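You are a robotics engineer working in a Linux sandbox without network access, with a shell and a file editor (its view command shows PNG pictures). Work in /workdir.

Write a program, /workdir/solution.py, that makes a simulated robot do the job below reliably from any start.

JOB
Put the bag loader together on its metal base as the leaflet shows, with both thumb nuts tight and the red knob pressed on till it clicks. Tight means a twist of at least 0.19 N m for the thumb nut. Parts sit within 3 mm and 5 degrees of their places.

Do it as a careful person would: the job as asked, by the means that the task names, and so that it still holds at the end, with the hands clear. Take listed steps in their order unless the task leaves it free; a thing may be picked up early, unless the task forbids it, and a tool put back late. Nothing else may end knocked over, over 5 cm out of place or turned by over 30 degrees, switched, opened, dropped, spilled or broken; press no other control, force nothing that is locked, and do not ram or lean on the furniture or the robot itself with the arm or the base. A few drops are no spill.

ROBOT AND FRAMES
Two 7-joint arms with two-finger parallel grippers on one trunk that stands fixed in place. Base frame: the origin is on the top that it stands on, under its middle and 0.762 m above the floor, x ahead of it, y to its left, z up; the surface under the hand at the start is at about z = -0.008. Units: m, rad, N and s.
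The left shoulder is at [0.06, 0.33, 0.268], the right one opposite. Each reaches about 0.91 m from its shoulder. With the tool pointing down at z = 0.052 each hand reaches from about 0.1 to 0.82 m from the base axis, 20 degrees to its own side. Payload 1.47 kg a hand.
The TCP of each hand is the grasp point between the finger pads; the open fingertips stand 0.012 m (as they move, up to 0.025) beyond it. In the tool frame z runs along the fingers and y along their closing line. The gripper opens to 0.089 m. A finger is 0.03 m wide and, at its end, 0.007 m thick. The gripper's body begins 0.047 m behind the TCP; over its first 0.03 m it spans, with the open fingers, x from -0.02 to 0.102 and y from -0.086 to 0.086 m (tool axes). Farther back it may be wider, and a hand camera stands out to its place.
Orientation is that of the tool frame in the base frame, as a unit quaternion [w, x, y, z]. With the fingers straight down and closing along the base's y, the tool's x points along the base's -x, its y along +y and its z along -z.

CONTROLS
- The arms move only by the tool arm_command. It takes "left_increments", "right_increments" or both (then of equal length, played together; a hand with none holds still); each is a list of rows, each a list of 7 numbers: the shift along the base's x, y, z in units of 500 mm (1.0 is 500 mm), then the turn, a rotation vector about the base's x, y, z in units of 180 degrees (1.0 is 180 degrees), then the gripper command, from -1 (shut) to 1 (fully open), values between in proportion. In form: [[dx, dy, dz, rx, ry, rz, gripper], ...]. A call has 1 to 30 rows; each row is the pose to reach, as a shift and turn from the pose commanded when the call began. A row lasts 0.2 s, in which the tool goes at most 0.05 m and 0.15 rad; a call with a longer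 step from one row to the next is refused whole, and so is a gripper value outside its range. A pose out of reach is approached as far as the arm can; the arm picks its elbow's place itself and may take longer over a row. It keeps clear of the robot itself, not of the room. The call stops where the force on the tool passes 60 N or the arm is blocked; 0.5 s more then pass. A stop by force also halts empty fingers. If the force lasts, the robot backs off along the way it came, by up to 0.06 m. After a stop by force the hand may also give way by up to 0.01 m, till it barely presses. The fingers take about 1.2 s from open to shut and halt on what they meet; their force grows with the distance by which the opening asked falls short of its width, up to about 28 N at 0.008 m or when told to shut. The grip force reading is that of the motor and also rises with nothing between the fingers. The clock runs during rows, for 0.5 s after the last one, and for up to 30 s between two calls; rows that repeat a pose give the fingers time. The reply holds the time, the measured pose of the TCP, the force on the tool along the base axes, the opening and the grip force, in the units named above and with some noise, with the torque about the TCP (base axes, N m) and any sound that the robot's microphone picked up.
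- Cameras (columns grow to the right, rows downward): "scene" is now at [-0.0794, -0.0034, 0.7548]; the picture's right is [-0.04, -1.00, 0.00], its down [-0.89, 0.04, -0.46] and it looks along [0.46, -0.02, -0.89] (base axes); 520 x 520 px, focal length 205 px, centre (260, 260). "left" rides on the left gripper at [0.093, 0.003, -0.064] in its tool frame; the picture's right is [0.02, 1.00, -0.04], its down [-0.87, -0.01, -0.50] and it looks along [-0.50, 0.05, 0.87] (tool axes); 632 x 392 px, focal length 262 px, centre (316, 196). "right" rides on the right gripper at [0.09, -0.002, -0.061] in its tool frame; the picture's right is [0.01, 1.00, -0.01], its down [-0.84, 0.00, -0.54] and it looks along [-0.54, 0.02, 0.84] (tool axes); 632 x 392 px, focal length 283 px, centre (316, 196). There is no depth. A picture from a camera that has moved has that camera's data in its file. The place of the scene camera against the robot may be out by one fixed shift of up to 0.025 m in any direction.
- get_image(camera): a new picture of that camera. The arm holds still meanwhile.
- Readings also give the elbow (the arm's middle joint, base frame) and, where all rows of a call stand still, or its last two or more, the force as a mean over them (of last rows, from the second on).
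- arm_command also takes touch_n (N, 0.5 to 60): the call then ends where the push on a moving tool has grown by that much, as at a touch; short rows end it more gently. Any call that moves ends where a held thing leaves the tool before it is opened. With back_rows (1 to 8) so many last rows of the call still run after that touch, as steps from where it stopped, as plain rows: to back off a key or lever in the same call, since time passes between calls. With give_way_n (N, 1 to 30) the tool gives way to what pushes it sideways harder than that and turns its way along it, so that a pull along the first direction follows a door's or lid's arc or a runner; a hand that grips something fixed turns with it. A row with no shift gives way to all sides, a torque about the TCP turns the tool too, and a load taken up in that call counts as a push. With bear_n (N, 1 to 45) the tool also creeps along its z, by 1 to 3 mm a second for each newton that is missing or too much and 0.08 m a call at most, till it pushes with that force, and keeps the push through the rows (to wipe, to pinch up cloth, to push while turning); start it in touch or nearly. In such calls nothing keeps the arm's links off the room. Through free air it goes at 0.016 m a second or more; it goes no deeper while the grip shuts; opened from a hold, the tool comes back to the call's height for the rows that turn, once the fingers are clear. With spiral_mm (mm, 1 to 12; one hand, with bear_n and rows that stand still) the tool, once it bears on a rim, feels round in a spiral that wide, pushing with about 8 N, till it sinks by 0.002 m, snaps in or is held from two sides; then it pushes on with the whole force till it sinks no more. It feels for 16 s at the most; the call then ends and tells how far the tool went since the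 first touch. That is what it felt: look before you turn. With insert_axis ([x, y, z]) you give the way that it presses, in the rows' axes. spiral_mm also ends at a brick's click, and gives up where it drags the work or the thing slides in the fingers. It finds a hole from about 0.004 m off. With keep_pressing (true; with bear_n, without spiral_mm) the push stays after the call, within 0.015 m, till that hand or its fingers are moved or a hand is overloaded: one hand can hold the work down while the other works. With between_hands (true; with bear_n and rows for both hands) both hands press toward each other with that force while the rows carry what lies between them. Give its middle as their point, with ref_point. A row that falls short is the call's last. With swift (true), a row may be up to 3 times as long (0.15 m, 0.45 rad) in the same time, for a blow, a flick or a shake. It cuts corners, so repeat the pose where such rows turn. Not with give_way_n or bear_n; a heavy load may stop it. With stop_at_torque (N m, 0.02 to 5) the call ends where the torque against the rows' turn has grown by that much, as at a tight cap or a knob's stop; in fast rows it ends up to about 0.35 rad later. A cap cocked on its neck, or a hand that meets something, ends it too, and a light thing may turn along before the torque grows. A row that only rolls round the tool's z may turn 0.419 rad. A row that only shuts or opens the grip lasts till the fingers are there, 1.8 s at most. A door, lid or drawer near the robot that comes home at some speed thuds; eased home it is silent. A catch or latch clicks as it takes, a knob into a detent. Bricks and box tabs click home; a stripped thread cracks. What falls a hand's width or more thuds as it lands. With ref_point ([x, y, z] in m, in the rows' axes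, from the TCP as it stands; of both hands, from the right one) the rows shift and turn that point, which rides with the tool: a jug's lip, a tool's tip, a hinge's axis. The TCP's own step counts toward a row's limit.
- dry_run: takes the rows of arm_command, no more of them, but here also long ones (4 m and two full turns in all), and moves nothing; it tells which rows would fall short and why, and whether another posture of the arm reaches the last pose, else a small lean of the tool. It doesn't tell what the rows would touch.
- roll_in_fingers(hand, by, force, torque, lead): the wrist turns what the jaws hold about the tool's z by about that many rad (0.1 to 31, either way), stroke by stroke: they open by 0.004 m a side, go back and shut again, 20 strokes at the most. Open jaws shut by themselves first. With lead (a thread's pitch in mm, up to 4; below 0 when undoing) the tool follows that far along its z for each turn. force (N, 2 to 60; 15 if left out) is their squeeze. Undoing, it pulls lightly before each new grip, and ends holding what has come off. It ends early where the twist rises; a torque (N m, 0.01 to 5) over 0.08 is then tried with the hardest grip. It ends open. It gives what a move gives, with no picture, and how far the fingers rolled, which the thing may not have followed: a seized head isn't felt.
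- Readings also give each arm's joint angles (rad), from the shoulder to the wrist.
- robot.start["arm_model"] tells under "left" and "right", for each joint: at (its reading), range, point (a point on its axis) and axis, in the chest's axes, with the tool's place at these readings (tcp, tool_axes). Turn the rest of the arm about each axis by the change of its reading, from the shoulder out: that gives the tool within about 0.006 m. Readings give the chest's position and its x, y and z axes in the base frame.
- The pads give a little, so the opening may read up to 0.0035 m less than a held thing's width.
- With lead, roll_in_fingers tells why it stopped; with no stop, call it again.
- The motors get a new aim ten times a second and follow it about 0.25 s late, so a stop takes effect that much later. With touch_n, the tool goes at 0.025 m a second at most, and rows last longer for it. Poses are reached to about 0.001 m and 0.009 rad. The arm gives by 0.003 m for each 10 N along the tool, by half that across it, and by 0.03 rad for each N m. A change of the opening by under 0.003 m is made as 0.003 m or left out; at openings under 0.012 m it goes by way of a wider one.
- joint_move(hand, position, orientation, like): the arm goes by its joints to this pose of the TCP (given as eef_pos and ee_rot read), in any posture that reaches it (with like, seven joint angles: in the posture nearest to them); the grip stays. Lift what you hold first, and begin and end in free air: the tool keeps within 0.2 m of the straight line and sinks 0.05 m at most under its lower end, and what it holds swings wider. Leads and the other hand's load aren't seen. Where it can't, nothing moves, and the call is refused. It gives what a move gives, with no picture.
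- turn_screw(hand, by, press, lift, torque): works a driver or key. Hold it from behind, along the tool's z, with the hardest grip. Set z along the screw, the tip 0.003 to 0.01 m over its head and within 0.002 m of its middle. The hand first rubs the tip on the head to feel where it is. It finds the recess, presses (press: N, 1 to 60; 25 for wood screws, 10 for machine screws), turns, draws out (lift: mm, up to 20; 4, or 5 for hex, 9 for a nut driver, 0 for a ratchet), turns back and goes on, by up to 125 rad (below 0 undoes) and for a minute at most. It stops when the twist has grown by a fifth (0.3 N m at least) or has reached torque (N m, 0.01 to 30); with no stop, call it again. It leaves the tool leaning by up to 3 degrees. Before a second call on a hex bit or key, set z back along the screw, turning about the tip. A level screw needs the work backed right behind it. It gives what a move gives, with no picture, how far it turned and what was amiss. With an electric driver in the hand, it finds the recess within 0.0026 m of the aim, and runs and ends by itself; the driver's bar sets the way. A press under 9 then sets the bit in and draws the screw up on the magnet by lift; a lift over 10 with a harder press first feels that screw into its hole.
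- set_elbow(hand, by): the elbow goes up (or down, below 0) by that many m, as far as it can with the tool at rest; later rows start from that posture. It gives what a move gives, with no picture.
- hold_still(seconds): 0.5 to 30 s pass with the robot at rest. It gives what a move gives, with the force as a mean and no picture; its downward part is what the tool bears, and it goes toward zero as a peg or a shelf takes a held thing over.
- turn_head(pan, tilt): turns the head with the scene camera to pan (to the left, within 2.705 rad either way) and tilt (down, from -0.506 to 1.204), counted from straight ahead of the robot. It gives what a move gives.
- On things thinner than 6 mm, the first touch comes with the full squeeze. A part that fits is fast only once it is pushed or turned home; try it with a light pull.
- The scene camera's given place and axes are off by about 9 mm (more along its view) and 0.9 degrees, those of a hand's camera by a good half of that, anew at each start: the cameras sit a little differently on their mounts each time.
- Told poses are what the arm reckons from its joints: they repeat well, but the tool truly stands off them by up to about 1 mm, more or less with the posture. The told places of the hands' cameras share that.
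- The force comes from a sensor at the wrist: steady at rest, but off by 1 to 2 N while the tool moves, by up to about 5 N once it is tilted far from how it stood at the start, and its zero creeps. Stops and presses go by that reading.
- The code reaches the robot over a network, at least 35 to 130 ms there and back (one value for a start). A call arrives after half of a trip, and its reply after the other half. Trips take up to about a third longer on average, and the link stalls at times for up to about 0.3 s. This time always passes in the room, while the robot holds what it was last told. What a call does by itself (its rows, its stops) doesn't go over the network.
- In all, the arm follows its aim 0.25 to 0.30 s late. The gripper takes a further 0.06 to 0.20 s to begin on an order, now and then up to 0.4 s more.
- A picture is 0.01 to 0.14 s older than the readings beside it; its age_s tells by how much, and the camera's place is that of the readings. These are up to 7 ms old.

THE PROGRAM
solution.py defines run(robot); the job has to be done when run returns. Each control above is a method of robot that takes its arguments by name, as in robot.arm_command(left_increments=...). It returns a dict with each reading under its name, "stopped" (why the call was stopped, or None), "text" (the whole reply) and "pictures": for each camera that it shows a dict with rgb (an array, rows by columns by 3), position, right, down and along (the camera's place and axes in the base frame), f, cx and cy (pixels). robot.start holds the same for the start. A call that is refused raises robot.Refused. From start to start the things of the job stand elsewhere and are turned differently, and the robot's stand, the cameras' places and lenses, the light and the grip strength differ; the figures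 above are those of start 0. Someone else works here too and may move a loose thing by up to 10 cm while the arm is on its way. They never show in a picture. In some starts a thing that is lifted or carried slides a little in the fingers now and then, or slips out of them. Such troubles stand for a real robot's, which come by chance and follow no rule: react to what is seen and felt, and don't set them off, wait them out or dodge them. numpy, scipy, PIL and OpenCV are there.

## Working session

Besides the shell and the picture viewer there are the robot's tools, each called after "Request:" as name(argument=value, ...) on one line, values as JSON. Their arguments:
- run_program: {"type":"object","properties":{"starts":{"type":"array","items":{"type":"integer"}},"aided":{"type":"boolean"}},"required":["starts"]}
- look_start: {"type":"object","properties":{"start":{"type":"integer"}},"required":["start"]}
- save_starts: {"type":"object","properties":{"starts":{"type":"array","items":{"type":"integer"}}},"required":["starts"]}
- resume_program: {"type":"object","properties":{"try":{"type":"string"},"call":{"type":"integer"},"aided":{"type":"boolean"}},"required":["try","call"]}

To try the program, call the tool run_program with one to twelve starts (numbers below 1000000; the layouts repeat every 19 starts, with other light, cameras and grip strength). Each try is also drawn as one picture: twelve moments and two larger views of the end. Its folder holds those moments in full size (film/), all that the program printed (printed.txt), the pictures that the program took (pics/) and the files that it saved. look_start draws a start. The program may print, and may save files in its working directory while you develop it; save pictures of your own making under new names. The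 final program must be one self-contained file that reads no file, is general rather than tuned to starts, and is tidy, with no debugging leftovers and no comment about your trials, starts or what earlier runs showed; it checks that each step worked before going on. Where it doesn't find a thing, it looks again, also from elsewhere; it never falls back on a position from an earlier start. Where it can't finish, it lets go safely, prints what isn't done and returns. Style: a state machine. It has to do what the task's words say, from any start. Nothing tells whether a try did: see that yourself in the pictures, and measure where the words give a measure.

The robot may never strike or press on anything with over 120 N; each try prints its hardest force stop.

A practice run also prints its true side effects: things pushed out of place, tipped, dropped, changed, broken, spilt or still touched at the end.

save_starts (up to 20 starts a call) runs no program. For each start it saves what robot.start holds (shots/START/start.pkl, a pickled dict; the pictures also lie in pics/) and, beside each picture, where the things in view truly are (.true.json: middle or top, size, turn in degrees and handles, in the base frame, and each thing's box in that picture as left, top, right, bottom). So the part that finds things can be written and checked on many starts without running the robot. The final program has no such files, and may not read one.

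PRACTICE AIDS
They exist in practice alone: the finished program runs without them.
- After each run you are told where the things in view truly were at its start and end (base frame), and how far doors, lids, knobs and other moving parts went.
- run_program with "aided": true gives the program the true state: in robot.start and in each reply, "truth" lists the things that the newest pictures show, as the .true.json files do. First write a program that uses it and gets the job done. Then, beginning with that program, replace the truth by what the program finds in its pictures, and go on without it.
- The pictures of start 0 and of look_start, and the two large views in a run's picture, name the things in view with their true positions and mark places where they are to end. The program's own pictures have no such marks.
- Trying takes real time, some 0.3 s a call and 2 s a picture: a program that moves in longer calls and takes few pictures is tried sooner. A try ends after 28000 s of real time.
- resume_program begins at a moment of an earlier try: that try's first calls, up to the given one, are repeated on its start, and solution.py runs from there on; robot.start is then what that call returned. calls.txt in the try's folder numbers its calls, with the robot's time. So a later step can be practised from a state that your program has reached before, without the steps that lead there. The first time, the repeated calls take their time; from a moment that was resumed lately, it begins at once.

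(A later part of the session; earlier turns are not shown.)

View /workdir/view/a.jpg

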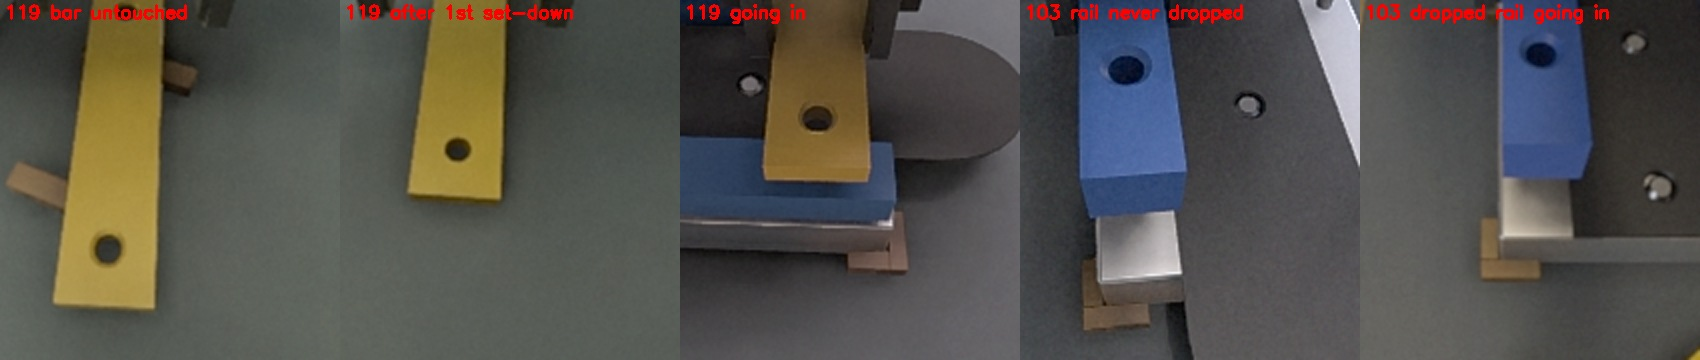

